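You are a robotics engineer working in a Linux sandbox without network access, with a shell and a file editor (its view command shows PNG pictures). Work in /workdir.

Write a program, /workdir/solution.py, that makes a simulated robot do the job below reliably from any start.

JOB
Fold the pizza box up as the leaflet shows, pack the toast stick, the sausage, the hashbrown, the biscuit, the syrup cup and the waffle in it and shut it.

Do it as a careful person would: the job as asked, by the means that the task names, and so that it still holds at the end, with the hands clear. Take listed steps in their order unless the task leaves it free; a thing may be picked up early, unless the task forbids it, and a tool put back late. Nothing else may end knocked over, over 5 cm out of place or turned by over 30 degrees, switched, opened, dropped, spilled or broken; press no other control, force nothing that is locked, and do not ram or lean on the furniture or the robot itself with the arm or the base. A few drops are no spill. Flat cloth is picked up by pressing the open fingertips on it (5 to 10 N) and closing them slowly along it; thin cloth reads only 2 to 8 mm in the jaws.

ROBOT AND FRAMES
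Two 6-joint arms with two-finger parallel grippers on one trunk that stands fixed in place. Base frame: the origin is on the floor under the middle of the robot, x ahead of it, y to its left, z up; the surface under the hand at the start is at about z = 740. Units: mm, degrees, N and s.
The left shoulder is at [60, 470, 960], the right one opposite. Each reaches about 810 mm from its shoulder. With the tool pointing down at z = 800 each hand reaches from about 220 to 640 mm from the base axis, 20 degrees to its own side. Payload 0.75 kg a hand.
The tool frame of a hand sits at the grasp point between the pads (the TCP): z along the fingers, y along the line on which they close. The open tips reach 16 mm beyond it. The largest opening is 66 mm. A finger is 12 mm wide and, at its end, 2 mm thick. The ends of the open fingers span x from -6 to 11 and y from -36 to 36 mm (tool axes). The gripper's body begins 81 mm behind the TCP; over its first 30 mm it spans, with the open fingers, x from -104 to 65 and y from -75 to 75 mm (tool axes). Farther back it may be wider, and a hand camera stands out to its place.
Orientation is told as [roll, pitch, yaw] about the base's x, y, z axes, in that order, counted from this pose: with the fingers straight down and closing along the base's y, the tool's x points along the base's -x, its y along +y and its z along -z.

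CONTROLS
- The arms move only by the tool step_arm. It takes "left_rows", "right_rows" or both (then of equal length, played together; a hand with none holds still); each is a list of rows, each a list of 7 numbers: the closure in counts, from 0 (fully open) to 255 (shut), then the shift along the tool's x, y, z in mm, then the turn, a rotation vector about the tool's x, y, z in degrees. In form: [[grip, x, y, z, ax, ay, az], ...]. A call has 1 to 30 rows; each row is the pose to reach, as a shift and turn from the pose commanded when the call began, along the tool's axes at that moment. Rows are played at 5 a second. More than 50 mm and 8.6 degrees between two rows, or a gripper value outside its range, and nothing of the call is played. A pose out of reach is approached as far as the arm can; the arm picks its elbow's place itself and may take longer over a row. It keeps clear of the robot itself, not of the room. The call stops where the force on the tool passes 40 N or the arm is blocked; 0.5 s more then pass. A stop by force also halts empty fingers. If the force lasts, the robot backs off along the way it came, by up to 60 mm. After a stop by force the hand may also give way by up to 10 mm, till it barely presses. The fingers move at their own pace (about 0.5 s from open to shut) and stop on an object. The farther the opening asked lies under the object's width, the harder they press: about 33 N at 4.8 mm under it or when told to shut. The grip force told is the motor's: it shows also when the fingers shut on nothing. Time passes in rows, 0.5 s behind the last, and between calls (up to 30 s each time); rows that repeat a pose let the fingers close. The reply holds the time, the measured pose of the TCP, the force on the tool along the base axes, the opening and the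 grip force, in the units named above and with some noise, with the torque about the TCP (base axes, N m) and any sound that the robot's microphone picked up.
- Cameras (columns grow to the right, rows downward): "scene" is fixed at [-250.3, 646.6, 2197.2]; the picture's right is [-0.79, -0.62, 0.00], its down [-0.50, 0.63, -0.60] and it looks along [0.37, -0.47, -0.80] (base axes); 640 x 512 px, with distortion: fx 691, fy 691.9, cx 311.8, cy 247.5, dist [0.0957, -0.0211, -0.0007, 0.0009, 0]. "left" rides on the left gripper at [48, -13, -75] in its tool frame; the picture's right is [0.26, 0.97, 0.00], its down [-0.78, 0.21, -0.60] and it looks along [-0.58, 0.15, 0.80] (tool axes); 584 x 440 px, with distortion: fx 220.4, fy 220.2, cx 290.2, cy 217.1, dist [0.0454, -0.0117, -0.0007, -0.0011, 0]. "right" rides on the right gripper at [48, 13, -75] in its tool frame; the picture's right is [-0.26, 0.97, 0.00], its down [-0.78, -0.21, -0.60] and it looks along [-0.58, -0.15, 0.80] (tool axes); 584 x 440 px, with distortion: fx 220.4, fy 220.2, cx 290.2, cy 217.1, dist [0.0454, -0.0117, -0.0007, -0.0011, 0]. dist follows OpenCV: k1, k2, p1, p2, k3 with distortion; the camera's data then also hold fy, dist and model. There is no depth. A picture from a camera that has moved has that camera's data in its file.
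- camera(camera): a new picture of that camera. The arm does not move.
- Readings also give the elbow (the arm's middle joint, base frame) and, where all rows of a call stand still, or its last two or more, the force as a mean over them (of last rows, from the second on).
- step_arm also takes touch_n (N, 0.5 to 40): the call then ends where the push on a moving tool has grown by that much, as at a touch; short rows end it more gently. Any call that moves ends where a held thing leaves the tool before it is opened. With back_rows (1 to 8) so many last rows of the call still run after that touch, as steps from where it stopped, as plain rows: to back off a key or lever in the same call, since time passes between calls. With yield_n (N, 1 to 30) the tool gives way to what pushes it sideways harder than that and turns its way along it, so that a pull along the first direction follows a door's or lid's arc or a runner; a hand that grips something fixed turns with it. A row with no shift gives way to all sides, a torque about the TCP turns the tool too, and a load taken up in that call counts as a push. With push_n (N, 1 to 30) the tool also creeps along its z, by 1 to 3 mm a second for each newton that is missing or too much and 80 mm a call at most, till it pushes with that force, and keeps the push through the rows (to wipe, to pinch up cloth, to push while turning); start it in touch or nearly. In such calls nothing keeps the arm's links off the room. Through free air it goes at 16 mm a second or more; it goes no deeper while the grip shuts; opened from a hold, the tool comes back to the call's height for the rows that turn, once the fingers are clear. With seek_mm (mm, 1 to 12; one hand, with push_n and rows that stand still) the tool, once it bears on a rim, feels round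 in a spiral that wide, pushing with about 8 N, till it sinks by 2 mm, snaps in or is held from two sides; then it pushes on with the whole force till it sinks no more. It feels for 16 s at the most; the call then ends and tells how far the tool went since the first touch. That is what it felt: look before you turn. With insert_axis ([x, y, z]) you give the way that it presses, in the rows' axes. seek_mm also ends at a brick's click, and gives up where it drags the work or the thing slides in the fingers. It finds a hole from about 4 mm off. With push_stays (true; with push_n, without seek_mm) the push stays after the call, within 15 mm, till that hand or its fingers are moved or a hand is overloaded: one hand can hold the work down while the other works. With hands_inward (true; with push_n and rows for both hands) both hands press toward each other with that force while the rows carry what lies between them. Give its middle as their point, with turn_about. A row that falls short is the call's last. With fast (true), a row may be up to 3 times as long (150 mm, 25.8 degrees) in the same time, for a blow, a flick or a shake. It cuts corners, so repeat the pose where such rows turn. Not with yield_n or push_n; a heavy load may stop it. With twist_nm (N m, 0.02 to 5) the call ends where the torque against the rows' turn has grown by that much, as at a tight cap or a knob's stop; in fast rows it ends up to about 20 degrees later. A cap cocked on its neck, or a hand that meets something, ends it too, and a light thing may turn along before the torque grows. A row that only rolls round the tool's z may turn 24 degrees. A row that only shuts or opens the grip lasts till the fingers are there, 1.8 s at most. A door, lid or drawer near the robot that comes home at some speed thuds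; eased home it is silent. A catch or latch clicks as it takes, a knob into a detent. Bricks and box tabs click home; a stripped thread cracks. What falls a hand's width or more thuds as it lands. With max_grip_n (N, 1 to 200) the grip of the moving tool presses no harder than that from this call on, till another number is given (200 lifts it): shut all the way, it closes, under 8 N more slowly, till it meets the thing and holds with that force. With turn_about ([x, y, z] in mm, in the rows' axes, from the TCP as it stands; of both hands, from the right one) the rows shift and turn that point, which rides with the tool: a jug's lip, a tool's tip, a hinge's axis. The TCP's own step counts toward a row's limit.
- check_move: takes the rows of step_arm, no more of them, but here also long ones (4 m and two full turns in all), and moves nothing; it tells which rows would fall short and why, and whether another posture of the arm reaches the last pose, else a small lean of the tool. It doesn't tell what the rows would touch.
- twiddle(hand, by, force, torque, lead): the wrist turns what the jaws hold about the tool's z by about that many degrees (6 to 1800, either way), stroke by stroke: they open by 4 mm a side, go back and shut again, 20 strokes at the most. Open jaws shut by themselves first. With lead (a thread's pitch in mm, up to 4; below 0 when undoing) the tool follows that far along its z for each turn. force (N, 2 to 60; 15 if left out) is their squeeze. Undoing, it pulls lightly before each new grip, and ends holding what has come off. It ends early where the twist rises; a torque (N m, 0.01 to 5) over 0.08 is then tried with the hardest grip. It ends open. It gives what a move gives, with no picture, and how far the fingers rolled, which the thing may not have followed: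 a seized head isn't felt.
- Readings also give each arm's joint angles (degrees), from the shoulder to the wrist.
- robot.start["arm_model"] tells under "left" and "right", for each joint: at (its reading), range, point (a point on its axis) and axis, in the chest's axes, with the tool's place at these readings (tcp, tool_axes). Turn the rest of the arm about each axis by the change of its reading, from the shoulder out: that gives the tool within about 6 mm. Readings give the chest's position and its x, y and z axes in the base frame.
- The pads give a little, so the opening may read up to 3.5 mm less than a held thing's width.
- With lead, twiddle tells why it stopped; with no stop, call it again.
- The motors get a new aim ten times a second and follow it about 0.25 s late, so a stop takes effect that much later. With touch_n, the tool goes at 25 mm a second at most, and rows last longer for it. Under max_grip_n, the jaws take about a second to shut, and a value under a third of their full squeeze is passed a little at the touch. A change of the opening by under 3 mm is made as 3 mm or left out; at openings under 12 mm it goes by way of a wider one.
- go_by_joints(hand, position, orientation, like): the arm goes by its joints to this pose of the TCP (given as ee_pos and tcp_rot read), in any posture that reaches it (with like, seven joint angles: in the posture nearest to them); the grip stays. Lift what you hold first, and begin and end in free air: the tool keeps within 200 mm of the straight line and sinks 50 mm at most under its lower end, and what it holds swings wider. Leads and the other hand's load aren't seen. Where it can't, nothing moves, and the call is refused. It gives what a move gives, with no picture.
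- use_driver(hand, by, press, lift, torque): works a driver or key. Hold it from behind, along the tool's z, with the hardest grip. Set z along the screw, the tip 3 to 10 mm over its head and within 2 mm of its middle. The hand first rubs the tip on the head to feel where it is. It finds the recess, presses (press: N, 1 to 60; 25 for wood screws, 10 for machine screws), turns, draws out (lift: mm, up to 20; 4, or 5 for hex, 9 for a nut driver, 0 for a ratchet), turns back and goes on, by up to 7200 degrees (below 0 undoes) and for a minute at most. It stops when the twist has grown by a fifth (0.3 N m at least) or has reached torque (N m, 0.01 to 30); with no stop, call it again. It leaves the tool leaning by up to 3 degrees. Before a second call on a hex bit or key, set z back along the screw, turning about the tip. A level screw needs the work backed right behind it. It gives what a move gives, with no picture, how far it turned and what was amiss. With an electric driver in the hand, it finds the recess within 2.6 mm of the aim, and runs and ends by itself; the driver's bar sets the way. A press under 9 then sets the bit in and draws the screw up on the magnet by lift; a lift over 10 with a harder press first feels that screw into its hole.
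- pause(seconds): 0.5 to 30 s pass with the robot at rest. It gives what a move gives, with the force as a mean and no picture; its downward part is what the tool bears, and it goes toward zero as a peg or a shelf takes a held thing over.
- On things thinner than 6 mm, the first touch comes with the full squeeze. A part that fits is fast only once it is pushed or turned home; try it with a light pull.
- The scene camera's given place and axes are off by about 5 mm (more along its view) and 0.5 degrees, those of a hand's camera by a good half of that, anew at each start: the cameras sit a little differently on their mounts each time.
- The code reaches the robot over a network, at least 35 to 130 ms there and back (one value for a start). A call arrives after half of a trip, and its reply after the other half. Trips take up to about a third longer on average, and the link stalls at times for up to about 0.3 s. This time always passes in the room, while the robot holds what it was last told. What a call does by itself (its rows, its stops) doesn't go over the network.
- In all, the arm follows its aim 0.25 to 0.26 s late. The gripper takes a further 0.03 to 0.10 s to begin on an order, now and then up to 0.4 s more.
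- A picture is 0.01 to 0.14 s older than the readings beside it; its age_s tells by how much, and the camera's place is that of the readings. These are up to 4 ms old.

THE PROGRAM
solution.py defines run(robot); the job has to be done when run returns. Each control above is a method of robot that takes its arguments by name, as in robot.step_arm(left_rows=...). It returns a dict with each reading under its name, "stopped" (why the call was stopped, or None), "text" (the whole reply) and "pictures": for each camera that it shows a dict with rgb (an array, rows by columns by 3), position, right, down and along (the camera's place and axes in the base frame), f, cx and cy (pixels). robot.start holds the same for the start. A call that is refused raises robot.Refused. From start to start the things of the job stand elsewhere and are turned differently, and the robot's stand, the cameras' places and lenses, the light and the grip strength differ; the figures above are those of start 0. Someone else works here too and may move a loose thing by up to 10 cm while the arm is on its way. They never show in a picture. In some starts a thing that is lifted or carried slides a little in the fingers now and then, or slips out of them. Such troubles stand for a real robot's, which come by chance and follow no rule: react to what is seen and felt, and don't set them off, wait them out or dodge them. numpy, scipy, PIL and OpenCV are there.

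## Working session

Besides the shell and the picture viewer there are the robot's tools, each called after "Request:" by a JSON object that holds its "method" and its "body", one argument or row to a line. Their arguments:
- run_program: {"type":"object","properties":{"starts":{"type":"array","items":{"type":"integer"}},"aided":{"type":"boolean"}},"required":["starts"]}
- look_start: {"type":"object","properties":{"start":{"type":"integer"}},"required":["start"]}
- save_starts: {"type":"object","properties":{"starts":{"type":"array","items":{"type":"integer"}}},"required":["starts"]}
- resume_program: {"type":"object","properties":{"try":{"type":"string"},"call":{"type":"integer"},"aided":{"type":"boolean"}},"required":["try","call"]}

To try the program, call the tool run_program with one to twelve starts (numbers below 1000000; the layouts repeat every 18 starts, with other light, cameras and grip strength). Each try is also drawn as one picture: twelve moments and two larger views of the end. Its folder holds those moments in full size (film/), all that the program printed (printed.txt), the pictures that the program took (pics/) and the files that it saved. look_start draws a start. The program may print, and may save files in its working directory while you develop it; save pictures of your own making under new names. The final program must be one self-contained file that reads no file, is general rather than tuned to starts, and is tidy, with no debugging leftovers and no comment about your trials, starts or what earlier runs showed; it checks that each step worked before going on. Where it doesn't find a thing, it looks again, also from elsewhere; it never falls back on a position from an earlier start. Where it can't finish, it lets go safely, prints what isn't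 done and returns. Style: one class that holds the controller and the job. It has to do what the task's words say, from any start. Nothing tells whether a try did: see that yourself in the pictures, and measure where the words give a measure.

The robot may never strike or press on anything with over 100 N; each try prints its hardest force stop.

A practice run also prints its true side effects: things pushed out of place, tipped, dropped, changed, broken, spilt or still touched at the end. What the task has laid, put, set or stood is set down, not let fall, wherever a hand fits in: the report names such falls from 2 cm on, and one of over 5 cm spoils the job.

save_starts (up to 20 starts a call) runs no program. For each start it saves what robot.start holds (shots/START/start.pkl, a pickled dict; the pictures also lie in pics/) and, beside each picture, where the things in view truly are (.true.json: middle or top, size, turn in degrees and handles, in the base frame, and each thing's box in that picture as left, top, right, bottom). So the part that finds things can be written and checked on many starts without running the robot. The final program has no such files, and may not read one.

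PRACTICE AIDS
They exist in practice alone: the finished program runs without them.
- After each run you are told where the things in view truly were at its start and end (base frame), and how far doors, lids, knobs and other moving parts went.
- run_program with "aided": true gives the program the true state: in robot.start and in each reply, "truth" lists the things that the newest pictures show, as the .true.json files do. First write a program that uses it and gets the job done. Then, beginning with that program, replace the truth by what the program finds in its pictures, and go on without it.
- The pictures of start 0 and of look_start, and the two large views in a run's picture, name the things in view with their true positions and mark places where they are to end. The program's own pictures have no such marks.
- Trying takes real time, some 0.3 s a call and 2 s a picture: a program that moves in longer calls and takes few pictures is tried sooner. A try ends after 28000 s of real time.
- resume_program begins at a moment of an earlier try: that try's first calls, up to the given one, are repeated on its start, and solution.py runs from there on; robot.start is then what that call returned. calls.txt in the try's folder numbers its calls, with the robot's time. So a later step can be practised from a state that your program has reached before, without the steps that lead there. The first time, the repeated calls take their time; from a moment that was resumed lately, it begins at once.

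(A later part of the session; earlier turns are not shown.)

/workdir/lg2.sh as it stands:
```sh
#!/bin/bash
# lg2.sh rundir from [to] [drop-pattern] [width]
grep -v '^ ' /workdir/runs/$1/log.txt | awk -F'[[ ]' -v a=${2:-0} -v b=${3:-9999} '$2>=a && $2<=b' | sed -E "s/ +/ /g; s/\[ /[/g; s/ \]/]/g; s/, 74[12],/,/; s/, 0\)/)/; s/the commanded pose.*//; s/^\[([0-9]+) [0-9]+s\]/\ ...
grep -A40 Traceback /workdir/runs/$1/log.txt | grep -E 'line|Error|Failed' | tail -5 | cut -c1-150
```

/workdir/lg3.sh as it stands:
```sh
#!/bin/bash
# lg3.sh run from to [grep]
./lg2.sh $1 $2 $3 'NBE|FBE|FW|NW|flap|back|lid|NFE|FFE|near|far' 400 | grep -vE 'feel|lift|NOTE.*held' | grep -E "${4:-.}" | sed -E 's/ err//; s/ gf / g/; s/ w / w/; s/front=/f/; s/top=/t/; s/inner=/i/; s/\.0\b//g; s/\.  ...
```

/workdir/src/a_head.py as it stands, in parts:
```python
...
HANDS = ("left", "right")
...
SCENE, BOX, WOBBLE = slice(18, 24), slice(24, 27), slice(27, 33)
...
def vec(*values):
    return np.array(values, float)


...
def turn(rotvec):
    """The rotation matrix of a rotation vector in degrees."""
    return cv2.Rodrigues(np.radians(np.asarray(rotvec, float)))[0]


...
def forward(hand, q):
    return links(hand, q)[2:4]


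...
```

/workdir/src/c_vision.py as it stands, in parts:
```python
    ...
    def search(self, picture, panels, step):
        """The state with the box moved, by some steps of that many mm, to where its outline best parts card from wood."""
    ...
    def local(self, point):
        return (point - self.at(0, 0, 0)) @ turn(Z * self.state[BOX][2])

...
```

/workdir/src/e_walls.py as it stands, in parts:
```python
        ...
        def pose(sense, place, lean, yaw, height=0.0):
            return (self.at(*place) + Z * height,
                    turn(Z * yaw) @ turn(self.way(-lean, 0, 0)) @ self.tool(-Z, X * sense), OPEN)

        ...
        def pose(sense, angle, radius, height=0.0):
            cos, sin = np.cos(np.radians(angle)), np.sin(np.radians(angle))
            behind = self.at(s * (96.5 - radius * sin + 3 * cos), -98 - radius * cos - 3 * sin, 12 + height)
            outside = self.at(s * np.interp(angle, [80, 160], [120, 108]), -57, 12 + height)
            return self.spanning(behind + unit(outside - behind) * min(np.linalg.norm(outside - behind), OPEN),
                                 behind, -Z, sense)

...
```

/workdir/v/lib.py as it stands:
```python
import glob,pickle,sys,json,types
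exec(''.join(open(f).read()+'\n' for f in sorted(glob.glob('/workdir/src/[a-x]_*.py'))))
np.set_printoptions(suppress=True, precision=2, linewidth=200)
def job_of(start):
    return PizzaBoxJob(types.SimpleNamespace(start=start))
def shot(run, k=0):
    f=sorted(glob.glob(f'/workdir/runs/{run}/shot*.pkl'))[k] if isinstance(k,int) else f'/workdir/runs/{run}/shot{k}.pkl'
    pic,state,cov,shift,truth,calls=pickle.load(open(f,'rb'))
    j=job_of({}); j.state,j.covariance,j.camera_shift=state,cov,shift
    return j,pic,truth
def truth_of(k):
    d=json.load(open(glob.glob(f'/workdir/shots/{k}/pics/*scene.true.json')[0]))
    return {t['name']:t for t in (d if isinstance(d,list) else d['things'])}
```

```bash
cd /workdir; grep -h 'stopped in row' runs/078_start243/log.txt | head -3 | cut -c1-600; for s in 239 235 247; do echo; ./lg3.sh 078_start$s 0 3000 'push \(|click' | head -9; done; cat v/t13.py
```

```text
[56 94s] NOTE ['stopped in row 4 (right hand): the held thing left the tool; the commanded pose is now the measured one']
[133 239s] NOTE ['stopped in row 7 (right hand): the held thing left the tool; the commanded pose is now the measured one']
[161 304s] NOTE ['stopped in row 12 (right hand): the force on the tool passed its limit at 40 N (the readings are from after the stop); the commanded pose is now the measured one']

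493 push (58,58) 0 [0.2 2.6 0.4] w43.8 g0 F [0.9 1.5 -0.4] (308,-201,-3) f90 t7 i103
496 push (60,40) 1 [-0 3.9 1.8] w43.8 g0 F [0.4 -0.3 2.2] (308,-201,-3) f90 t10 i114
497 push (68,30) 3 [1.5 1.6 4.3] w44.2 g2.3 F [-3.3 -8 10.1] (309,-200,-3) f90 t20 i116
498 push (77,23) 5 [4.5 -1 5.5] w44.2 g1.1 F [-4.5 -13 11.9] (311,-197,-4) f90 t33 i116
499 push (85,19) 7 [4.7 -4.9 -2.7] w43.8 g0.1 F [-0.4 -9.5 3] (312,-197,-4) f90 t45 i122
500 push (93,17) 7 [3.7 -6.3 -6.5] w43.8 g0 F [0.6 -9.8 0.2] (312,-197,-4) f90 t55 i122
501 push (93,17) 7 [2.1 -4.7 -6.2] w43.8 g0.1 F [0.2 -8.2 -1] (312,-197,-4) f90 t59 i120
502 push (93,17) 7 [2 -4.5 -6.1] w43.8 g0 F [-0.3 -9.1 -1.7] (312,-197,-4) f90 t60 i120
503 push (93,17) 7 [1.4 -4.6 -6.3] w43.8 g0 F [0.5 -8.3 -0.7] (312,-197,-4) f90 t60 i119

453 push (58,58) 0 [2.3 -0.1 -0.4] w43.8 g0.1 F [0.7 -0.1 -0.3] (345,-108,3) f90 t6 i101
454 push (60,40) 1 [1.7 1 3.1] w43.8 g0 F [0.3 -1.1 4.5] (345,-108,3) f90 t9 i109
460 push (68,30) 3 [2.9 0.8 2.3] w43.8 g0.4 F [0.7 -2.1 1.7] (346,-107,3) f90 t14 i118
461 push (77,23) 5 [3.6 -3.3 2.8] w44.1 g1.2 F [-2.2 -9 3.6] (346,-107,3) f90 t24 i120
462 push (85,19) 7 [3.9 -3.8 -0.3] w43.8 g0 F [-1 -7.9 3.1] (347,-105,3) f90 t34 i124
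463 push (93,17) 7 [5.3 -7.3 -4.8] w43.8 g0.1 F [-0.3 -9.2 1.2] (347,-105,3) f90 t44 i124
464 push (93,17) 7 [1.5 -4.4 -4.5] w43.8 g0.1 F [-0.5 -6.2 0.2] (347,-106,3) f90 t50 i122
465 push (93,17) 7 [0.3 -2.8 -4.2] w43.8 g0 F [-0.5 -4.4 0.1] (347,-106,3) f90 t52 i122
466 push (93,17) 7 [-0.3 -2.1 -3.6] w43.8 g0.1 F [0.3 -5 0.2] (347,-106,3) f90 t55 i121

466 push (58,58) 0 [-0 -0.9 -0.7] w45 g0.1 F [0.1 0.1 0.1] (356,-241,2) f90 t10 i101
467 push (60,40) 1 [1.4 1.3 2.1] w45.3 g0.8 F [-2.3 -1.9 4.1] (356,-241,2) f90 t13 i106
471 push (68,30) 3 [3.1 -0.6 2.5] w45.6 g1.5 F [-0.2 -3.7 4.9] (357,-241,3) f90 t15 i119
472 push (77,23) 5 [3.6 -4.5 3.3] w45.3 g2.8 F [-4.1 -9.7 10.5] (358,-241,3) f90 t27 i120
473 push (85,19) 7 [6.6 -7.5 -2] w43.8 g0 F [-0.8 -10.7 2.4] (358,-241,744,3,1) f90 t36 i124
474 push (93,17) 7 [7.8 -10.7 -2.9] w43.8 g0 F [-0.1 -10.9 1.1] (357,-240,743,3,1) f90 t46 i124
475 push (93,17) 7 [5 -7.2 -2.5] w44.1 g0 F [0.9 -8.6 0.3] (357,-240,743,3,1) f90 t53 i122
476 push (93,17) 7 [3.9 -5.8 -2.5] w44.1 g0.1 F [0.5 -8.2 1.7] (357,-240,3) f90 t56 i121
477 push (93,17) 7 [3.2 -4.7 -2.5] w44.1 g0.1 F [-1.6 -7.1 0.5] (357,-240,3,1) f90 t58 i121
import sys,pickle,numpy as np,re
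np.set_printoptions(suppress=True,precision=1,linewidth=200)
def load(run):
    f=open(f'/workdir/runs/{run}/data.pkl','rb'); out=[]
    while True:
        try: out.append(pickle.load(f))
        except EOFError: return out
if __name__=='__main__':
  for run in sys.argv[1:]:
    D=load(run); log=open(f'/workdir/runs/{run}/log.txt').read().split('\n')
    for l in log:
        if 'passed its limit' in l and 'RETRY' in l:
            t=float(re.match(r'\[\d+ (\d+)s',l).group(1))
            i=max(k for k,d in enumerate(D) if d[0]['time_s']<=t+0.5)
            print(run,t,re.search(r'row \d+',l).group(0))
            for d in D[i-2:i+1]:
                r,a=d[0],d[1]
                print('   ',round(r['time_s']),'rows',len(a.get('right_rows',[])),'F',np.array(r['right_contact_force']),'ff',d[4]['right'],'w',r['right_width'],'gf',r['right_gripper_force'],'q',np.delete(r['right_joint angles'],2).round())
```

```bash
cd /workdir; cat > v/t28.py <<'E'
import sys,re
exec(open('/workdir/v/lib.py').read())
np.set_printoptions(suppress=True,precision=1,linewidth=200)
def load(run):
    f=open(f'/workdir/runs/{run}/data.pkl','rb'); out=[]
    while True:
        try: out.append(pickle.load(f))
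        except EOFError: return out
for spec in sys.argv[1:]:
    run,t,n=spec.split(':'); t=float(t); D=load(run)
    shots=[pickle.load(open(f,'rb')) for f in sorted(glob.glob(f'/workdir/runs/{run}/shot*.pkl'))]
    log=open(f'/workdir/runs/{run}/log.txt').read()
    call=max(int(c) for c,s in re.findall(r'\[(\d+) (\d+)s\]',log) if int(s)<t-3)
    j=job_of({}); j.state=[s for s in shots if s[5]>call][0][1]
    i=max(k for k,d in enumerate(D) if d[0]['time_s']<=t+0.5); print(spec)
    for d in D[i-int(n):i+1]:
        j.reading=r=d[0]; o=[round(r['time_s'])]
        for h in HANDS[::-1]:
            o+=[h[0],len(d[1].get(h+'_rows',[])),j.local(j.pose(h)[0]),'aim',j.local(forward(h,d[3][h])[0]),'F',vec(*r[h+'_contact_force'])@turn(Z*j.state[BOX][2]),'T',np.round(vec(*r[h+'_ft_torque'])@turn(Z*j.state[BOX][2]),2)][:None if h=='right' else -2]
        print(*o)
    print('   q',np.delete(r['right_joint angles'],2).round())
E
python3 v/t28.py 078_start236:847:1 078_start240:843:1 078_start243:807:2 078_start249:865:2 078_start238:862:1 | sed -E 's/\[ +/[/g; s/  +/ /g'
```

```text
078_start236:847:1
844 r 9 [1.8 64.9 63.7] aim [-0. 63.3 58. ] F [-1.7 -4.3 7.8] T [-0.1 0.1 0.1] l 9 [2.9 101.8 52.9] aim [0. 100.2 48.5] F [-1.5 5.1 8.7]
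846 r 7 [5. 67.1 62.2] aim [-0. 65.3 40. ] F [-1. -3. 4.1] T [0. 0.2 0.1] l 7 [5.6 103.3 52.9] aim [0. 100.2 48.5] F [-1.5 3.5 1.4]
 q [28. 18. 135. 92. 35. -139.]
078_start240:843:1
840 r 9 [-0.5 48.7 59. ] aim [-0. 48.9 58. ] F [-0.9 -2. 1.4] T [-0.1 -0. 0. ] l 9 [3.5 87.1 52. ] aim [-0. 87.7 48.3] F [-1.2 4.5 11.3]
842 r 7 [1.9 51.4 56.2] aim [-0. 51.1 40. ] F [-1.1 -1.5 3.9] T [0. 0.1 0. ] l 7 [5.2 89.2 51.4] aim [-0. 87.7 48.3] F [-2.2 4.5 6.4]
 q [31. 20. 133. 91. 35. -142.]
078_start243:807:2
802 r 6 [3.3 68.2 35.5] aim [-0. 67.4 30. ] F [-3.2 -6.3 8.2] T [-0.1 0.1 0. ] l 6 [-3.2 97.7 46.9] aim [-0. 95.1 55.4] F [-1.2 5.9 3.8]
804 r 6 [6. 75.4 29.2] aim [0. 77.9 23. ] F [-3.1 -14.1 13.3] T [0.1 0.3 0.3] l 6 [-0.1 100.2 46.2] aim [-0. 95.1 55.4] F [-1.7 12.3 3.6]
806 r 5 [9.8 80.8 26.2] aim [-0. 88.6 19. ] F [-0. -2.4 4.2] T [-0.1 0.1 0. ] l 5 [3.6 103. 46.3] aim [-0. 95.1 55.4] F [-1.5 4.7 3.7]
 q [36. 27. 128. 106. 31. -147.]Traceback (most recent call last):
  File "/workdir/v/t28.py", line 14, in <module>
    j=job_of({}); j.state=[s for s in shots if s[5]>call][0][1]
                          ~~~~~~~~~~~~~~~~~~~~~~~~~~~~~~~^^^
IndexError: list index out of range
```

```bash
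cd /workdir; f(){ awk -F'[][ ]' -v a=$2 -v b=$3 '$2>=a && $2<=b' runs/078_start$1/log.txt | grep -E 'go \[|push \(|look' | sed -E 's/tip.*box/box/; s/ [0-9]+s\]//; s/(NBE|FBE|back|lid|flap)=[-0-9]+//g; s/  +/ /g' | cut -c1-150; echo; }; f 236 409 436; f 240 421 436;  f 243 405 414; f 239 490 500
```

```text
[409 go [115. 43. 50. 66.] [113.4 50.7] box (316, -258, 741, -6, 0) NFE=89 front=86 top=1 inner=67 FFE=89
[410 go [107. 44. 53. 66.] [108.7 49.7] box (316, -258, 741, -6, 0) NFE=93 front=91 top=1 inner=67 FFE=94
[411 go [103. 43. 54. 66.] [105.2 46.8] box (316, -258, 741, -6, 0) NFE=125 front=95 top=1 inner=67 FFE=116
[412 go [101. 43. 54. 66.] [104.9 43.2] box (316, -258, 741, -6, 0) NFE=132 front=96 top=1 inner=67 FFE=121
[413 go [105. 41. 52. 66.] [106.6 43.2] box (316, -258, 741, -6, 0) NFE=112 front=94 top=1 inner=67 FFE=105
[414 go [105. 41. 52. 54.] [109.6 32.4] box (316, -258, 741, -6, 0) NFE=90 front=90 top=1 inner=68 FFE=90
[415 go [105. 41. 52. 45.] [107.7 35.1] box (316, -258, 741, -6, 0) NFE=100 front=92 top=2 inner=70 FFE=98
[416 go [105. 41. 52. 37.] [106.8 37.5] box (317, -258, 741, -6, 0) NFE=112 front=94 top=2 inner=72 FFE=105
[417 go [105. 41. 52. 30.] [107.1 38. ] box (317, -258, 741, -6, 0) NFE=112 front=94 top=3 inner=80 FFE=106
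[418 go [105. 41. 52. 24.] [106.2 42.4] box (317, -258, 741, -6, 0) NFE=113 front=94 top=3 inner=81 FFE=106
[419 go [105. 41. 52. 20.] [106.4 44.7] box (317, -258, 741, -6, 0) NFE=113 front=94 top=3 inner=82 FFE=106
[425 push (58, 58) 0 box (316, -259, 741, -6, 0) NFE=95 near=79 front=91 top=3 inner=89 far=79 FFE=103

[421 go [94. 41. 52. 30.] [95. 40.9] box (317, -231, 741, -4, 0) NFE=97 front=92 top=3 inner=76 FFE=100 
[422 go [94. 41. 52. 24.] [93.9 42.8] box (317, -231, 741, -4, 0) NFE=103 front=93 top=4 inner=82 FFE=108 
[423 go [94. 41. 52. 20.] [93.9 43.5] box (317, -231, 741, -4, 0) NFE=103 front=93 top=4 inner=86 FFE=107 
[427 push (58, 58) 0 box (317, -232, 741, -4, 0) NFE=102 near=80 front=92 top=4 inner=90 FFE=104 far=80

[407 push (60, 40) 1 box (311, -222, 741, -6, 0) NFE=90 near=83 front=90 top=10 inner=112 FFE=90 far=83
[408 push (68, 30) 3 box (313, -220, 741, -6, 0) NFE=90 near=84 front=90 top=18 inner=114 FFE=90 far=84
[409 push (77, 23) 5 box (316, -217, 741, -6, 0) NFE=90 near=85 front=90 top=29 inner=116 FFE=90 far=85

[493 push (58, 58) 0 box (308, -201, 741, -3, 0) front=90 top=7 inner=103 NFE=90 near=83 FFE=90 far=82 
[496 push (60, 40) 1 box (308, -201, 741, -3, 0) front=90 top=10 inner=114 NFE=90 near=83 FFE=90 far=83 
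[497 push (68, 30) 3 box (309, -200, 741, -3, 0) front=90 top=20 inner=116 NFE=90 near=84 FFE=90 far=84 
[498 push (77, 23) 5 box (311, -197, 741, -4, 0) front=90 top=33 inner=116 NFE=90 near=86 FFE=90 far=86 
[499 push (85, 19) 7 box (312, -197, 741, -4, 0) front=90 top=45 inner=122 NFE=90 near=87 FFE=90 far=87 
[500 push (93, 17) 7 box (312, -197, 741, -4, 0) front=90 top=55 inner=122 NFE=90 near=88 FFE=90 far=88 
```

```bash
cd /workdir; for s in 234 235 236 238 239 240 242 243 245 247 248 249; do echo -n "$s: "; grep -E 'push \((58|77)|go \[.* 66\.\]|RETRY close|click|MARK ready' runs/078_start$s/log.txt | awk '/go \[/{g=$0; if(!f){f=1; print "FIRST " $0}; next} /MARK/{f=0;next} {print}' | python3 -c "
import sys,re
for l in sys.stdin:
    if 'RETRY' in l: print('FAIL',end=' | '); continue
    if 'click' in l: print('click',end=' | '); continue
    d=dict(re.findall(r'(\w+)=(-?\d+)',l)); F=re.search(r'F \[(.*?)\]',l).group(1).split()
    if 'FIRST' in l: print('s',d.get('near'),d.get('far'),'e',d.get('NFE'),d.get('FFE'),'f',d.get('front'),end=' > ')
    else: print('s',d.get('near'),d.get('far'),'t',d.get('top'),'i',d.get('inner'),'F',round(sum(float(x)**2 for x in F)**.5),end=' > ')
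"; echo; done
```

```text
234: FAIL | s None None e 86 83 f 18 > s 85 84 t 10 i 102 F 1 > s 85 85 t 22 i 121 F 15 > click | 
235: s None None e 84 82 f 21 > s 87 81 t 6 i 101 F 1 > s 87 85 t 24 i 120 F 10 > click | 
236: s None None e 80 83 f 25 > s 79 79 t 3 i 89 F 9 > FAIL | FAIL | s None None e 85 84 f 52 > s 81 83 t 3 i 98 F 2 > FAIL | 
238: s None None e 77 84 f 20 > s 81 82 t 7 i 105 F 1 > s 85 85 t 28 i 114 F 20 > FAIL | s None None e 84 85 f 52 > s 84 83 t 23 i 93 F 1 > s 85 85 t 34 i 114 F 13 > click | 
239: s None None e 82 84 f 21 > s 83 82 t 7 i 103 F 2 > s 86 86 t 33 i 116 F 18 > click | 
240: s None None e 75 83 f 14 > s 80 80 t 4 i 90 F 3 > FAIL | s None None e 86 84 f 56 > s 81 82 t 5 i 96 F 1 > s 84 84 t 22 i 114 F 13 > FAIL | 
242: FAIL | FAIL | FAIL | FAIL | FAIL | 
243: s None None e 82 81 f 23 > s 83 82 t 5 i 100 F 2 > s 85 85 t 29 i 116 F 20 > FAIL | s None None e 85 84 f 52 > s 85 84 t 24 i 87 F 1 > s 86 86 t 36 i 114 F 11 > click | 
245: s None None e 87 83 f 20 > s 85 85 t 4 i 117 F 1 > s 88 88 t 14 i 135 F 11 > click | 
247: s None None e 81 83 f 20 > s 84 81 t 10 i 101 F 0 > s 86 86 t 27 i 120 F 15 > click | 
248: s None None e 80 83 f 18 > s 83 84 t 7 i 112 F 2 > s 85 85 t 21 i 122 F 14 > FAIL | s None None e 87 85 f 52 > s 85 85 t 45 i 84 F 1 > s 86 86 t 48 i 110 F 6 > click | 
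249: s None None e 81 84 f 24 > s 81 82 t 8 i 103 F 1 > FAIL | 
```

```bash
cd /workdir; for s in 234 235 236 238 239 240 243 245 247 248 249; do echo -n "$s: "; grep -E 'go \[|MARK ready' runs/078_start$s/log.txt | python3 -c "
import sys,re
for l in sys.stdin:
    if 'MARK' in l: print('|',end=' '); continue
    d=dict(re.findall(r'(\w+)=(-?\d+)',l)); F=re.search(r'F \[(.*?)\]',l).group(1).split(); g=re.search(r'go \[(.*?)\] \[(.*?)\]',l); a=[float(x) for x in g.group(1).split()]; p=[float(x) for x in g.group(2).split()]
    if a[0]<120 and (a[3]==66 and a[2]!=52 or a[3]==20): print(f\"{a[0]:.0f}:{p[0]:.0f},{p[1]:.0f} F{float(F[1]):.0f} f{d.get('front')}\"+(' i'+d['inner'] if a[3]==20 else ''),end='; ')
"; echo; done; ./lg2.sh 078_start242 332 366 'NBE|FBE|NFE|FFE|near|far' 150 | grep -E 'feel|lift' | sed -E 's/tip.* w /w /; s/ gf [0-9.]+//; s/inner=/i/; s/front=/f/; s/top=/t/' | cut -c1-100 | head -30
```

```text
234: | | 115:117,44 F3 f70; 107:106,52 F3 f85; 103:104,46 F3 f88; 101:101,45 F4 f90; 98:101,43 F6 f90; 95:100,42 F10 f91; 100:100,42 F2 f90 i99; 
235: | 115:114,46 F4 f72; 107:108,45 F4 f80; 103:104,43 F3 f85; 101:102,43 F4 f88; 98:100,43 F5 f90; 95:99,42 F8 f90; 99:100,43 F3 f90 i99; 
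236: | 115:113,51 F4 f86; 107:109,50 F4 f91; 103:105,47 F9 f95; 101:105,43 F10 f96; 105:106,45 F5 f94 i82; | 115:118,42 F2 f77; 107:108,46 F3 f90; 103:108,42 F4 f91; 101:106,42 F10 f92; 106:107,44 F6 f92 i91; 
238: | 115:115,47 F4 f75; 107:108,46 F6 f84; 103:103,48 F5 f90; 101:102,45 F4 f91; 98:102,45 F8 f91; 102:102,42 F4 f90 i102; | 115:116,43 F0 f73; 107:110,44 F2 f82; 103:104,42 F2 f89; 101:103,42 F8 f91; 103:103,42 F2 f90 i90; 
239: | 115:116,45 F4 f75; 107:107,47 F2 f86; 103:104,45 F7 f91; 101:103,45 F7 f92; 103:104,41 F3 f91 i98; 
240: | 115:116,46 F4 f67; 107:105,49 F4 f80; 103:101,47 F0 f84; 101:100,44 F4 f85; 98:97,44 F4 f89; 95:96,42 F4 f91; 92:94,42 F9 f93; 94:94,44 F4 f93 i86; | 115:114,46 F-0 f70; 107:108,46 F3 f77; 103:105,43 F2 f80; 101:98,46 F2 f89; 98:97,45 F4 f91; 95:96,44 F5 f91; 92:94,44 F9 f92; 94:96,43 F4 f91 i93; 
243: | 115:115,48 F-0 f76; 107:109,48 F2 f83; 103:102,49 F4 f90; 101:101,48 F7 f92; 101:101,35 F4 f91 i97; | 115:116,43 F3 f75; 107:108,46 F2 f84; 103:104,46 F-0 f89; 101:102,45 F4 f90; 98:102,43 F6 f91; 102:101,40 F2 f90 i76; 
245: | 115:114,48 F6 f76; 107:110,43 F4 f80; 103:102,47 F4 f90; 101:102,46 F4 f90; 98:101,46 F9 f91; 101:101,42 F4 f90 i119; 
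247: | 115:115,46 F1 f75; 107:104,52 F2 f88; 103:104,42 F5 f88; 101:102,43 F6 f91; 102:102,41 F4 f91 i88; 
248: | 115:115,46 F4 f75; 107:106,49 F5 f86; 103:103,45 F6 f90; 101:102,45 F8 f91; 102:103,42 F1 f90 i101; | 115:116,44 F3 f72; 107:109,42 F1 f81; 103:104,45 F3 f87; 101:101,43 F6 f91; 101:101,41 F6 f91 i78; 
249: | 115:116,46 F2 f81; 107:108,50 F2 f91; 103:104,48 F6 f94; 101:106,42 F9 f93; 106:106,42 F5 f91 i91; 
344 feel 165.0 [169.1 -1.8] err [0.4 3.8 -3.8] w 66.1 F [-1.2 2. -0.2] (313,-262,-9) i68
345 lift [161.5 12.] err [-4.2 -7.1 2.5] w 66.1 F [3. 1.2 -2.1] (313,-262,-9) f10 t4 i90
348 feel 171.07359780244207 [173.3 0.7] err [0.2 2.1 -1.2] w 66.1 F [-0.9 0.9 1.1] (313,-262,-9) f1 
349 feel 168.07359780244207 [169.2 -0.1] err [-1.8 1. -1.9] w 66.1 F [0.6 -0.1 -0.3] (313,-262,-9) f
350 feel 165.07359780244207 [168.5 -1.8] err [0.1 3.2 -3.8] w 66.1 F [-1. 2.2 -0.4] (313,-262,-9) t1
351 feel 162.07359780244207 [167.7 -3.] err [0.8 5.3 -5.1] w 66.1 F [-3.1 4.5 -0.3] (313,-262,-9) t1
352 lift [163.9 10.] err [-2.1 -3.5 0.5] w 66.1 F [3.9 2.7 -2.3] (313,-262,-9) f10 t3 i79
353 lift [154.4 16.2] err [-9.6 -8.3 0.7] w 66.1 F [1.9 2.1 0.3] (313,-262,-9) f2 t6 i107
356 feel 169.73455194241632 [171.6 -0.6] err [-0.4 1.8 -2.5] w 65.8 F [-0. 1.9 -0.8] (312,-262,-9) f
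357 feel 166.73455194241632 [168.5 -0.3] err [-0.6 1.5 -2.2] w 66.1 F [0.6 -0.3 -0.5] (312,-262,-9) 
358 feel 163.73455194241632 [168. -1.5] err [-0.2 4. -3.5] w 66.1 F [-3.4 3. -0.2] (312,-262,-9) t1 
359 lift [161.7 11.1] err [-3.8 -5.7 1.6] w 66.1 F [3.8 0.9 -1.1] (312,-262,-9) f9 t4 i88
362 feel 169.97331881143216 [171.8 0.1] err [-0.5 1.6 -1.8] w 66.1 F [-2.3 3.2 -1.2] (312,-262,-9) f
363 feel 166.97331881143216 [168.2 0.2] err [-0.2 1. -1.7] w 66.1 F [-0.3 -1.3 -0.2] (312,-262,-9) f
364 feel 163.97331881143216 [167.9 -1.2] err [0.7 3.8 -3.1] w 66.1 F [-1.4 1.5 0.] (312,-262,-9) t1 
365 lift [161. 13.2] err [-3.1 -6.4 3.9] w 66.1 F [2. 1.9 -1.4] (312,-262,-9) f11 t4 i88
```

```bash
cd /workdir; grep -E 'crease|look right|place' runs/078_start234/log.txt | awk -F'[][ ]' '$2>520 && $2<680' | sed -E 's/ [0-9]+s\]//; s/(NBE|FBE|NFE|FFE|near|far|inner|top|front)=[^ ]+//g; s/look right//; s/  +/ /g' | cut -c1-90 | head -50
```

```text
[522 70/0 d [4.1 2. 0.9] 
[522 crease near wing -305 -1 18 46.0 76
[530 46/0 d [2.8 1.3 1. ] NW=92~11/97
[532 67/0 d [3.3 1.8 0.9] NW=97~1/97
[532 crease near wing -305 -1 18 46.0 97
[532 place [0. 0. 0.] 29 29 now 29 room 18
[534 83/0 d [3.7 2.4 0.9] 
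[534 crease far wing -225 1 0 46.0 0
[547 129/0 d [3.9 3.9 0.5] FW=14~2/12
[549 85/0 d [3.7 3.7 0.4] 
[549 crease far wing -225 1 0 46.0 13
[563 129/0 d [4.8 3.9 0.1] FW=32~1/31
[565 82/0 d [4.7 4.1 0.1] 
[565 crease far wing -225 1 0 46.0 32
[580 113/0 d [5.3 3.1 0.3] FW=69~1/69
[582 90/0 d [5.5 3.2 0.2] 
[582 crease far wing -225 1 0 46.0 69
[595 149/0 d [5.6 3.7 0.3] FW=77~0/96
[597 71/5 d [5.5 3.8 0.2] FW=77~2/96
[597 crease far wing -225 1 0 46.0 77
[606 155/0 d [5. 3.5 0.3] FW=77~0/104
[608 79/6 d [4.7 3.2 0.3] FW=77~2/104
[608 crease far wing -225 1 0 46.0 77
[616 146/0 d [5.9 3.1 0.4] FW=77~0/104
[618 70/3 d [5.6 3.3 0.4] FW=77~2/104
[618 crease far wing -225 1 0 46.0 77
[627 144/0 d [5.8 2.8 0.5] FW=77~0/104
[629 76/3 d [5.6 2.9 0.4] FW=77~2/104
[629 crease far wing -225 1 0 46.0 77
[639 145/0 d [5.3 3.6 0.5] FW=77~0/104
[641 76/4 d [5.2 3.7 0.4] FW=77~2/104
[641 crease far wing -225 1 0 46.0 77
[649 145/0 d [6. 2.9 0.5] FW=77~0/104
[651 79/3 d [5.9 3.1 0.4] FW=77~2/104
[651 crease far wing -225 1 0 46.0 77
[661 147/0 d [5. 3.5 0.7] FW=77~0/104
[663 83/6 d [4.9 3.8 0.6] FW=77~2/104
[663 crease far wing -225 1 0 46.0 77
[672 140/0 d [5.7 3.6 0.8] FW=76~0/104
[674 79/5 d [5.7 3.8 0.7] FW=76~2/104
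[674 crease far wing -225 1 0 46.0 76
```

```bash
cd /workdir; for s in 234 235 236 238 239 240 242 243 245 247 248 249; do echo -n "$s: "; grep -E '\] crease' runs/078_start$s/log.txt | head -60 | awk '{n=$4; if($5=="wing")n=n "W"; if(n!=p)printf " | %s", n; p=n; printf " %s", $NF}' | cut -c1-230; echo; done
```

```text
234:  | far 0 9 20 33 45 72 92 | near 0 10 28 39 71 85 | inner 0 5 14 19 27 30 80 | nearW 0 19 38 76 97 | farW 0 13 32 69 77 77 77 77 77 77 77 76 77 76 103 78 77 77 77 77 77 77 77 77 77 77 77 77 103 78 77 77 77 77 77

235:  | near 0 10 26 70 0 0 35 66 77 90 | far 0 4 19 35 69 94 | inner 0 8 13 17 23 25 30 66 | farW 0 3 5 28 73 95 | nearW 0 16 35 71 98 | flap 0 15 28 65

236:  | near 0 11 30 70 86 | far 0 2 20 37 68 91 | inner 0 7 12 16 25 25 31 66

238:  | near 0 10 27 40 73 88 | far 0 7 9 24 44 70 93 | inner 0 6 13 15 23 30 62 | farW 0 8 27 42 68 96 | nearW 0 15 27 40 77 0 99 99 | flap 0 18 42 63

239:  | near 0 12 31 91 24 21 0 20 35 69 87 | far 0 9 25 38 69 94 | inner 0 -1 7 13 19 27 63 | farW 0 8 31 74 98 | nearW 0 16 32 74 98 | flap 0 9 24 61

240:  | far 0 8 24 69 84 | near 0 11 29 41 68 84 | inner 0 0 6 12 18 23 27 42 81

242:  | far 0 9 27 41 71 90 | near 0 13 28 70 89 | inner 0 6 10 17 24 32 78

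243:  | near 0 11 30 70 88 | far 0 8 23 36 70 93 | inner 0 4 8 17 24 33 64 | farW 0 7 27 67 96 | nearW 0 20 41 74 90 | flap 0 16 32 66

245:  | near 0 19 36 71 86 | far 0 11 27 68 93 | inner 0 7 14 21 27 58 | nearW 0 12 32 80 96 | farW 0 1 16 29 64 83 104 | flap 0 19 34 69

247:  | near 0 19 35 72 75 90 | far 0 8 22 35 69 95 | inner 0 7 12 12 15 21 26 57 | nearW 0 -4 4 -2 4 9 0 20 40 73 96 | farW 0 -1 5 1 6 23 38 68 96 | flap 0 19 30 65

248:  | near 0 13 31 68 92 | far 0 17 36 69 87 | inner 0 7 14 20 28 33 63 | nearW 0 10 33 63 94 | farW 0 9 35 71 96 | flap 0 25 39 87

249:  | near 0 12 27 69 91 | far 0 9 28 38 69 93 | inner 0 6 10 20 30 31 78
```

```bash
cd /workdir; python3 -c "
import cv2,numpy as np
im=[cv2.resize(cv2.imread(f'runs/078_start234/ov_{n:04d}_look.png'),None,fx=0.6,fy=0.6,interpolation=cv2.INTER_AREA) for n in (606,608)]
cv2.imwrite('v/a.png',np.hstack(im))"; for s in 235 239; do grep -E 'crease near|look right|leant|rolled|RETRY' runs/078_start$s/log.txt | head -32 | tail -24| sed -E 's/ [0-9]+s\]//; s/(NBE|FBE|NFE|FFE|inner|top|front)=[^ ]+//g; s/look right//; s/tip.*box/box/; s/  +/ /g' | cut -c1-90; echo; done
```

```text
[34 128/0 d [-4.1 -1.5 -0.6] near=11~2/10
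[36 112/0 d [-4.2 -0.8 -0.6] 
[36 crease near 0 1 -10 46.0 10
[42 rolled 46 58.1 inset 0.6 box (413, -129, 741, -27, 0) near=58
[46 129/0 d [-3.6 -1.6 -0.6] near=26~2/27
[48 108/0 d [-4. -1.1 -0.6] 
[48 crease near 0 1 -10 46.0 26
[56 rolled 46 49.9 inset 7.2 box (419, -134, 741, -28, 0) near=81
[60 leant box (418, -134, 741, -28, 0) near=128
[64 117/0 d [-3.3 -0.9 -0.1] near=70~1/70
[66 117/0 d [-3.7 -0.8 -0.1] 
[66 crease near 0 1 -10 46.0 70
[74 92/0 d [ 3.3 -5.1 -0.1] near=86~7/82
[76 35/10 d [ 3. -5.4 -0.1] near=86~7/82
[78 151/0 d [-4.9 -1.9 -0.1] near=86~7/82
[79 crease near 0 1 0 46.0 0
[92 rolled 46 49.9 inset 6.8 box (402, -115, 741, -23, 0) near=20
[96 14/23 d [ 21.1 -20.1 -6.1] near=15~11/20
[98 153/0 d [-4.9 -1.5 -0. ] near=14~11/20
[99 crease near 0 1 0 46.0 0
[109 rolled 46 50.8 inset -1.0 box (399, -116, 741, -23, 0) near=72
[113 132/0 d [-2.7 -1.3 -0.2] near=35~1/36
[115 107/0 d [-3.2 -0.7 -0.2] 
[115 crease near 0 1 0 46.0 35

[36 123/0 d [-0.5 -4.3 -0.2] near=12~2/12
[38 110/0 d [-0.6 -3.9 -0.2] 
[38 crease near 65 1 0 46.0 12
[46 rolled 46 57.2 inset 5.1 box (429, -227, 741, 7, 0) near=61
[50 123/0 d [-0.2 -3.9 -0.8] near=32~1/30
[52 106/0 d [-0.1 -3.5 -0.7] 
[52 crease near 65 1 0 46.0 31
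[60 rolled 46 44.7 inset 17.3 box (429, -228, 741, 7, 0) near=108
[63 leant box (430, -228, 741, 7, 0) near=136 
[67 118/0 d [-2.7 -4.8 0. ] near=91~2/75
[69 66/1 d [-2.1 -3.9 -0.1] near=91~2/75
[69 crease near 65 1 0 46.0 91
[81 125/0 d [-0.1 -4.1 -0.9] near=24~2/23
[83 91/0 d [ 0.3 -3.3 -0.8] 
[83 crease near 65 1 0 46.0 24
[95 rolled 46 15.4 inset -3.6 box (432, -215, 742, 9, 0) 
[96 leant box (434, -214, 742, 9, 0) 
[100 133/0 d [-0.3 -5.2 -0.8] near=23~2/20
[102 104/0 d [ 0.7 -4. -0.6] 
[102 crease near 65 1 0 46.0 21
[115 rolled 46 22.7 inset -2.0 box (451, -210, 742, 8, 0) 
[116 leant box (451, -210, 742, 8, 0) 
[120 49/15 d [-15.1 -5.9 -0.3] near=47~5/20
[122 194/0 d [-1.5 -2.5 -0.2] near=38~7/20
```

View /workdir/v/a.png

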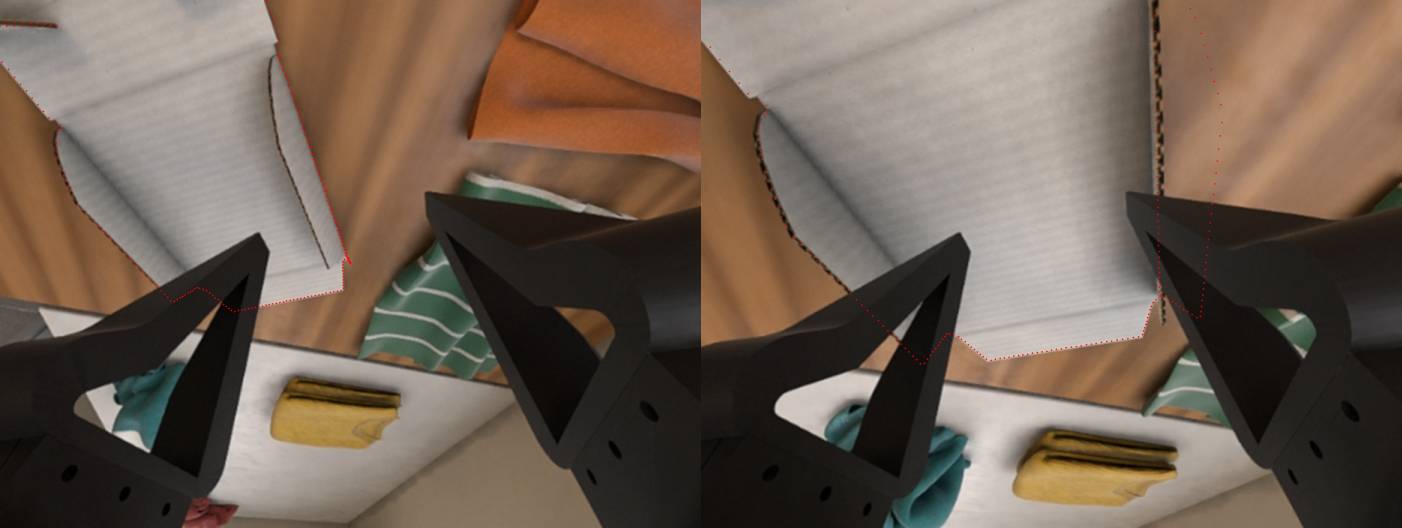

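```bash
cd /workdir; g(){ awk -F'[][ ]' -v a=$2 -v b=$3 '$2>=a && $2<=b' runs/078_start$1/log.txt | sed -E 's/ [0-9]+s\]//; s/ (NBE|FBE|NFE|FFE|inner|top|front|near|far|NW|FW|flap)=[^ ]+//g; s/\(the readings.*//; s/\[ +/[/g; s/  +/ /g; s/the force on the tool passed its limit/F/' | cut -c1-${4:-150}; echo; }; g 235 677 701; g 243 760 792 | grep -v NOTE; g 239 915 952 | grep -v look
```

```text
[677 look right 59/0 d [-7.8 -1.7 0.5] 
[677 crease flap 0 -1 0 34 65
[677 MARK flap call 677
[677 MARK stage6 call 677
[677 place [-84. 168. 18.] 27 3 now 251 room 87
[683 look right 150/0 d [-6.9 -1.9 -0.2]
[683 place [0. 0. 0.] 3 3 now 3 room 88
[684 pin tray (1, (-20, 34, 5.0), 22, 0)
[691 NOTE ['stopped in row 8 (right hand): F at 46 N 
[693 RETRY fold_back the arm stopped short: stopped in row 8 (right hand): F at 46 N 
[695 NOTE ['stopped in row 9 (left hand): the arm was blocked (hand on the other arm); the commanded pose is now the measured one']
[701 MARK end call 701

[760 look scene 183/0 d [2. 0.6 0.3] back=32~3/nan lid=35~4/nan
[760 MARK stage7 call 760
[761 look scene 178/0 d [2.1 0.6 0.2] 
[761 spot toast stick scene 0.57 at [-58.4 155.4 0. ] -6 err [6. 2.5] -12.0 1 tilt 0 
[761 spot sausage scene 0.47 at [-57.6 213. 0. ] -12 err [6.5 0. ] -12.0 0 tilt 0 
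[761 spot hashbrown scene 0.55 at [-80.4 296.9 0. ] 77 err [5. -0.5] -12.0 -1 tilt 0 
[761 spot biscuit scene 0.43 at [8.8 281.9 0. ] -3 err [6. -1.5] -12.0 6 tilt 0 
[761 spot syrup cup scene 0.52 at [-64.8 396.2 0. ] -3 err [5. 4.5] -12.0 6 tilt 0 
[761 spot waffle scene 0.39 at [23.8 368.7 0. ] 80 err [7. 0.] -12.0 -3 tilt 0 
[761 plan 4 toast stick right [0. 0. 0.] [0. 0. 0.] [-52. -41. 3.]
[763 look right 90/1 d [3.1 -1.9 0. ] back=32~3/37 lid=34~3/31
[765 spot toast stick right 0.54 at [-65. 155.6 0. ] -6 err [1. 0.] -12.0 1 tilt 0 
[774 gripped toast stick tip [-63.2 157.9 11.2] err [1.8 2.3 7.2] w 45.0 gf 3.4 F [-1.5 -3. 14.3] box (385, -140, 741, 3, 0)
[774 RETRY pack_next the toast stick isn't between the fingers
[779 look scene 186/0 d [2.1 0.6 0.2] 
[780 look scene 177/0 d [2. 0.6 0.2] 
[780 spot toast stick scene 0.58 at [-58.3 155.4 0. ] -6 err [5. 1.5] -12.0 1 tilt 0 
[780 spot sausage scene 0.48 at [-57.4 215.5 0. ] -12 err [6.5 1.5] -12.0 0 tilt 0 
[780 spot hashbrown scene 0.54 at [-80.2 299.4 0. ] 77 err [5. 1.] -12.0 -1 tilt 0 
[780 spot biscuit scene 0.42 at [9.1 284.3 0. ] -3 err [6. 0.] -12.0 6 tilt 0 
[780 spot syrup cup scene 0.52 at [-62.1 398.5 0. ] -3 err [7.5 6. ] -12.0 6 tilt 0 
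[780 spot waffle scene 0.37 at [24. 371.1 0. ] 80 err [6. 1.5] -12.0 -3 tilt 0 
[780 plan 4 toast stick right [0. 0. 0.] [0. 0. 0.] [-52. -41. 3.]
[783 look right 91/1 d [3.2 -2.4 -0. ] back=33~2/37
[785 spot toast stick right 0.56 at [-65.1 157.3 0. ] -5 err [0. 0.2] -12.0 1 tilt 0 
[790 gripped toast stick tip [-62.5 159.6 11.4] err [2.6 2.4 7.4] w 42.6 gf 2.1 F [-2.4 -3.8 13.7] box (385, -140, 741, 3, 0)
[790 RETRY pack_next the toast stick isn't between the fingers

[919 lowered syrup cup tip [-5.9 20. 9.7] err [-0.4 -0.9 -0.4] w 43.5 gf 4.2 F [1.9 -3.8 -1. ] box (389, -117, 741, 3, 0)
[923 spot syrup cup left 0.42 at [-7.2 23.1 3. ] -2 err [-4.8 -3.9] 0.0 7 tilt 0 
[926 spot waffle scene 0.49 at [132.2 178.6 12. ] 0 err [-8.5 -4. ] 0.0 -5 tilt 0 
[926 plan 64 waffle left [270. -22. 0.] [180. -22. 6.4] [51. 40. 3.]
[931 spot waffle left 0.43 at [141.2 177.5 12. ] 5 err [-3.5 -1.5] 0.0 1 tilt 0 
[934 gripped waffle tip [141.5 176.3 17.2] err [0.2 0. -0.4] w 46.7 gf 3.9 F [-1. 0.8 -0.2] box (389, -117, 741, 3, 0)
[934 RETRY pack_next the waffle isn't between the fingers
[939 spot waffle scene 0.53 at [128. 178.2 12. ] 5 err [-8.5 -3. ] 0.0 0 tilt 0 
[939 plan 63 waffle left [270. -22. 0.] [180. -22. 6.4] [51. 40. 3.]
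[944 spot waffle left 0.41 at [134.8 180.2 12. ] 5 err [-3.5 -1.8] 0.0 0 tilt 0 
[951 gripped waffle tip [133.4 180.4 14.7] err [-1.5 1.3 -2.9] w 46.1 gf 4.3 F [-2.5 1.9 0.8] box (389, -117, 741, 3, 0)
[951 RETRY pack_next the waffle isn't between the fingers
```

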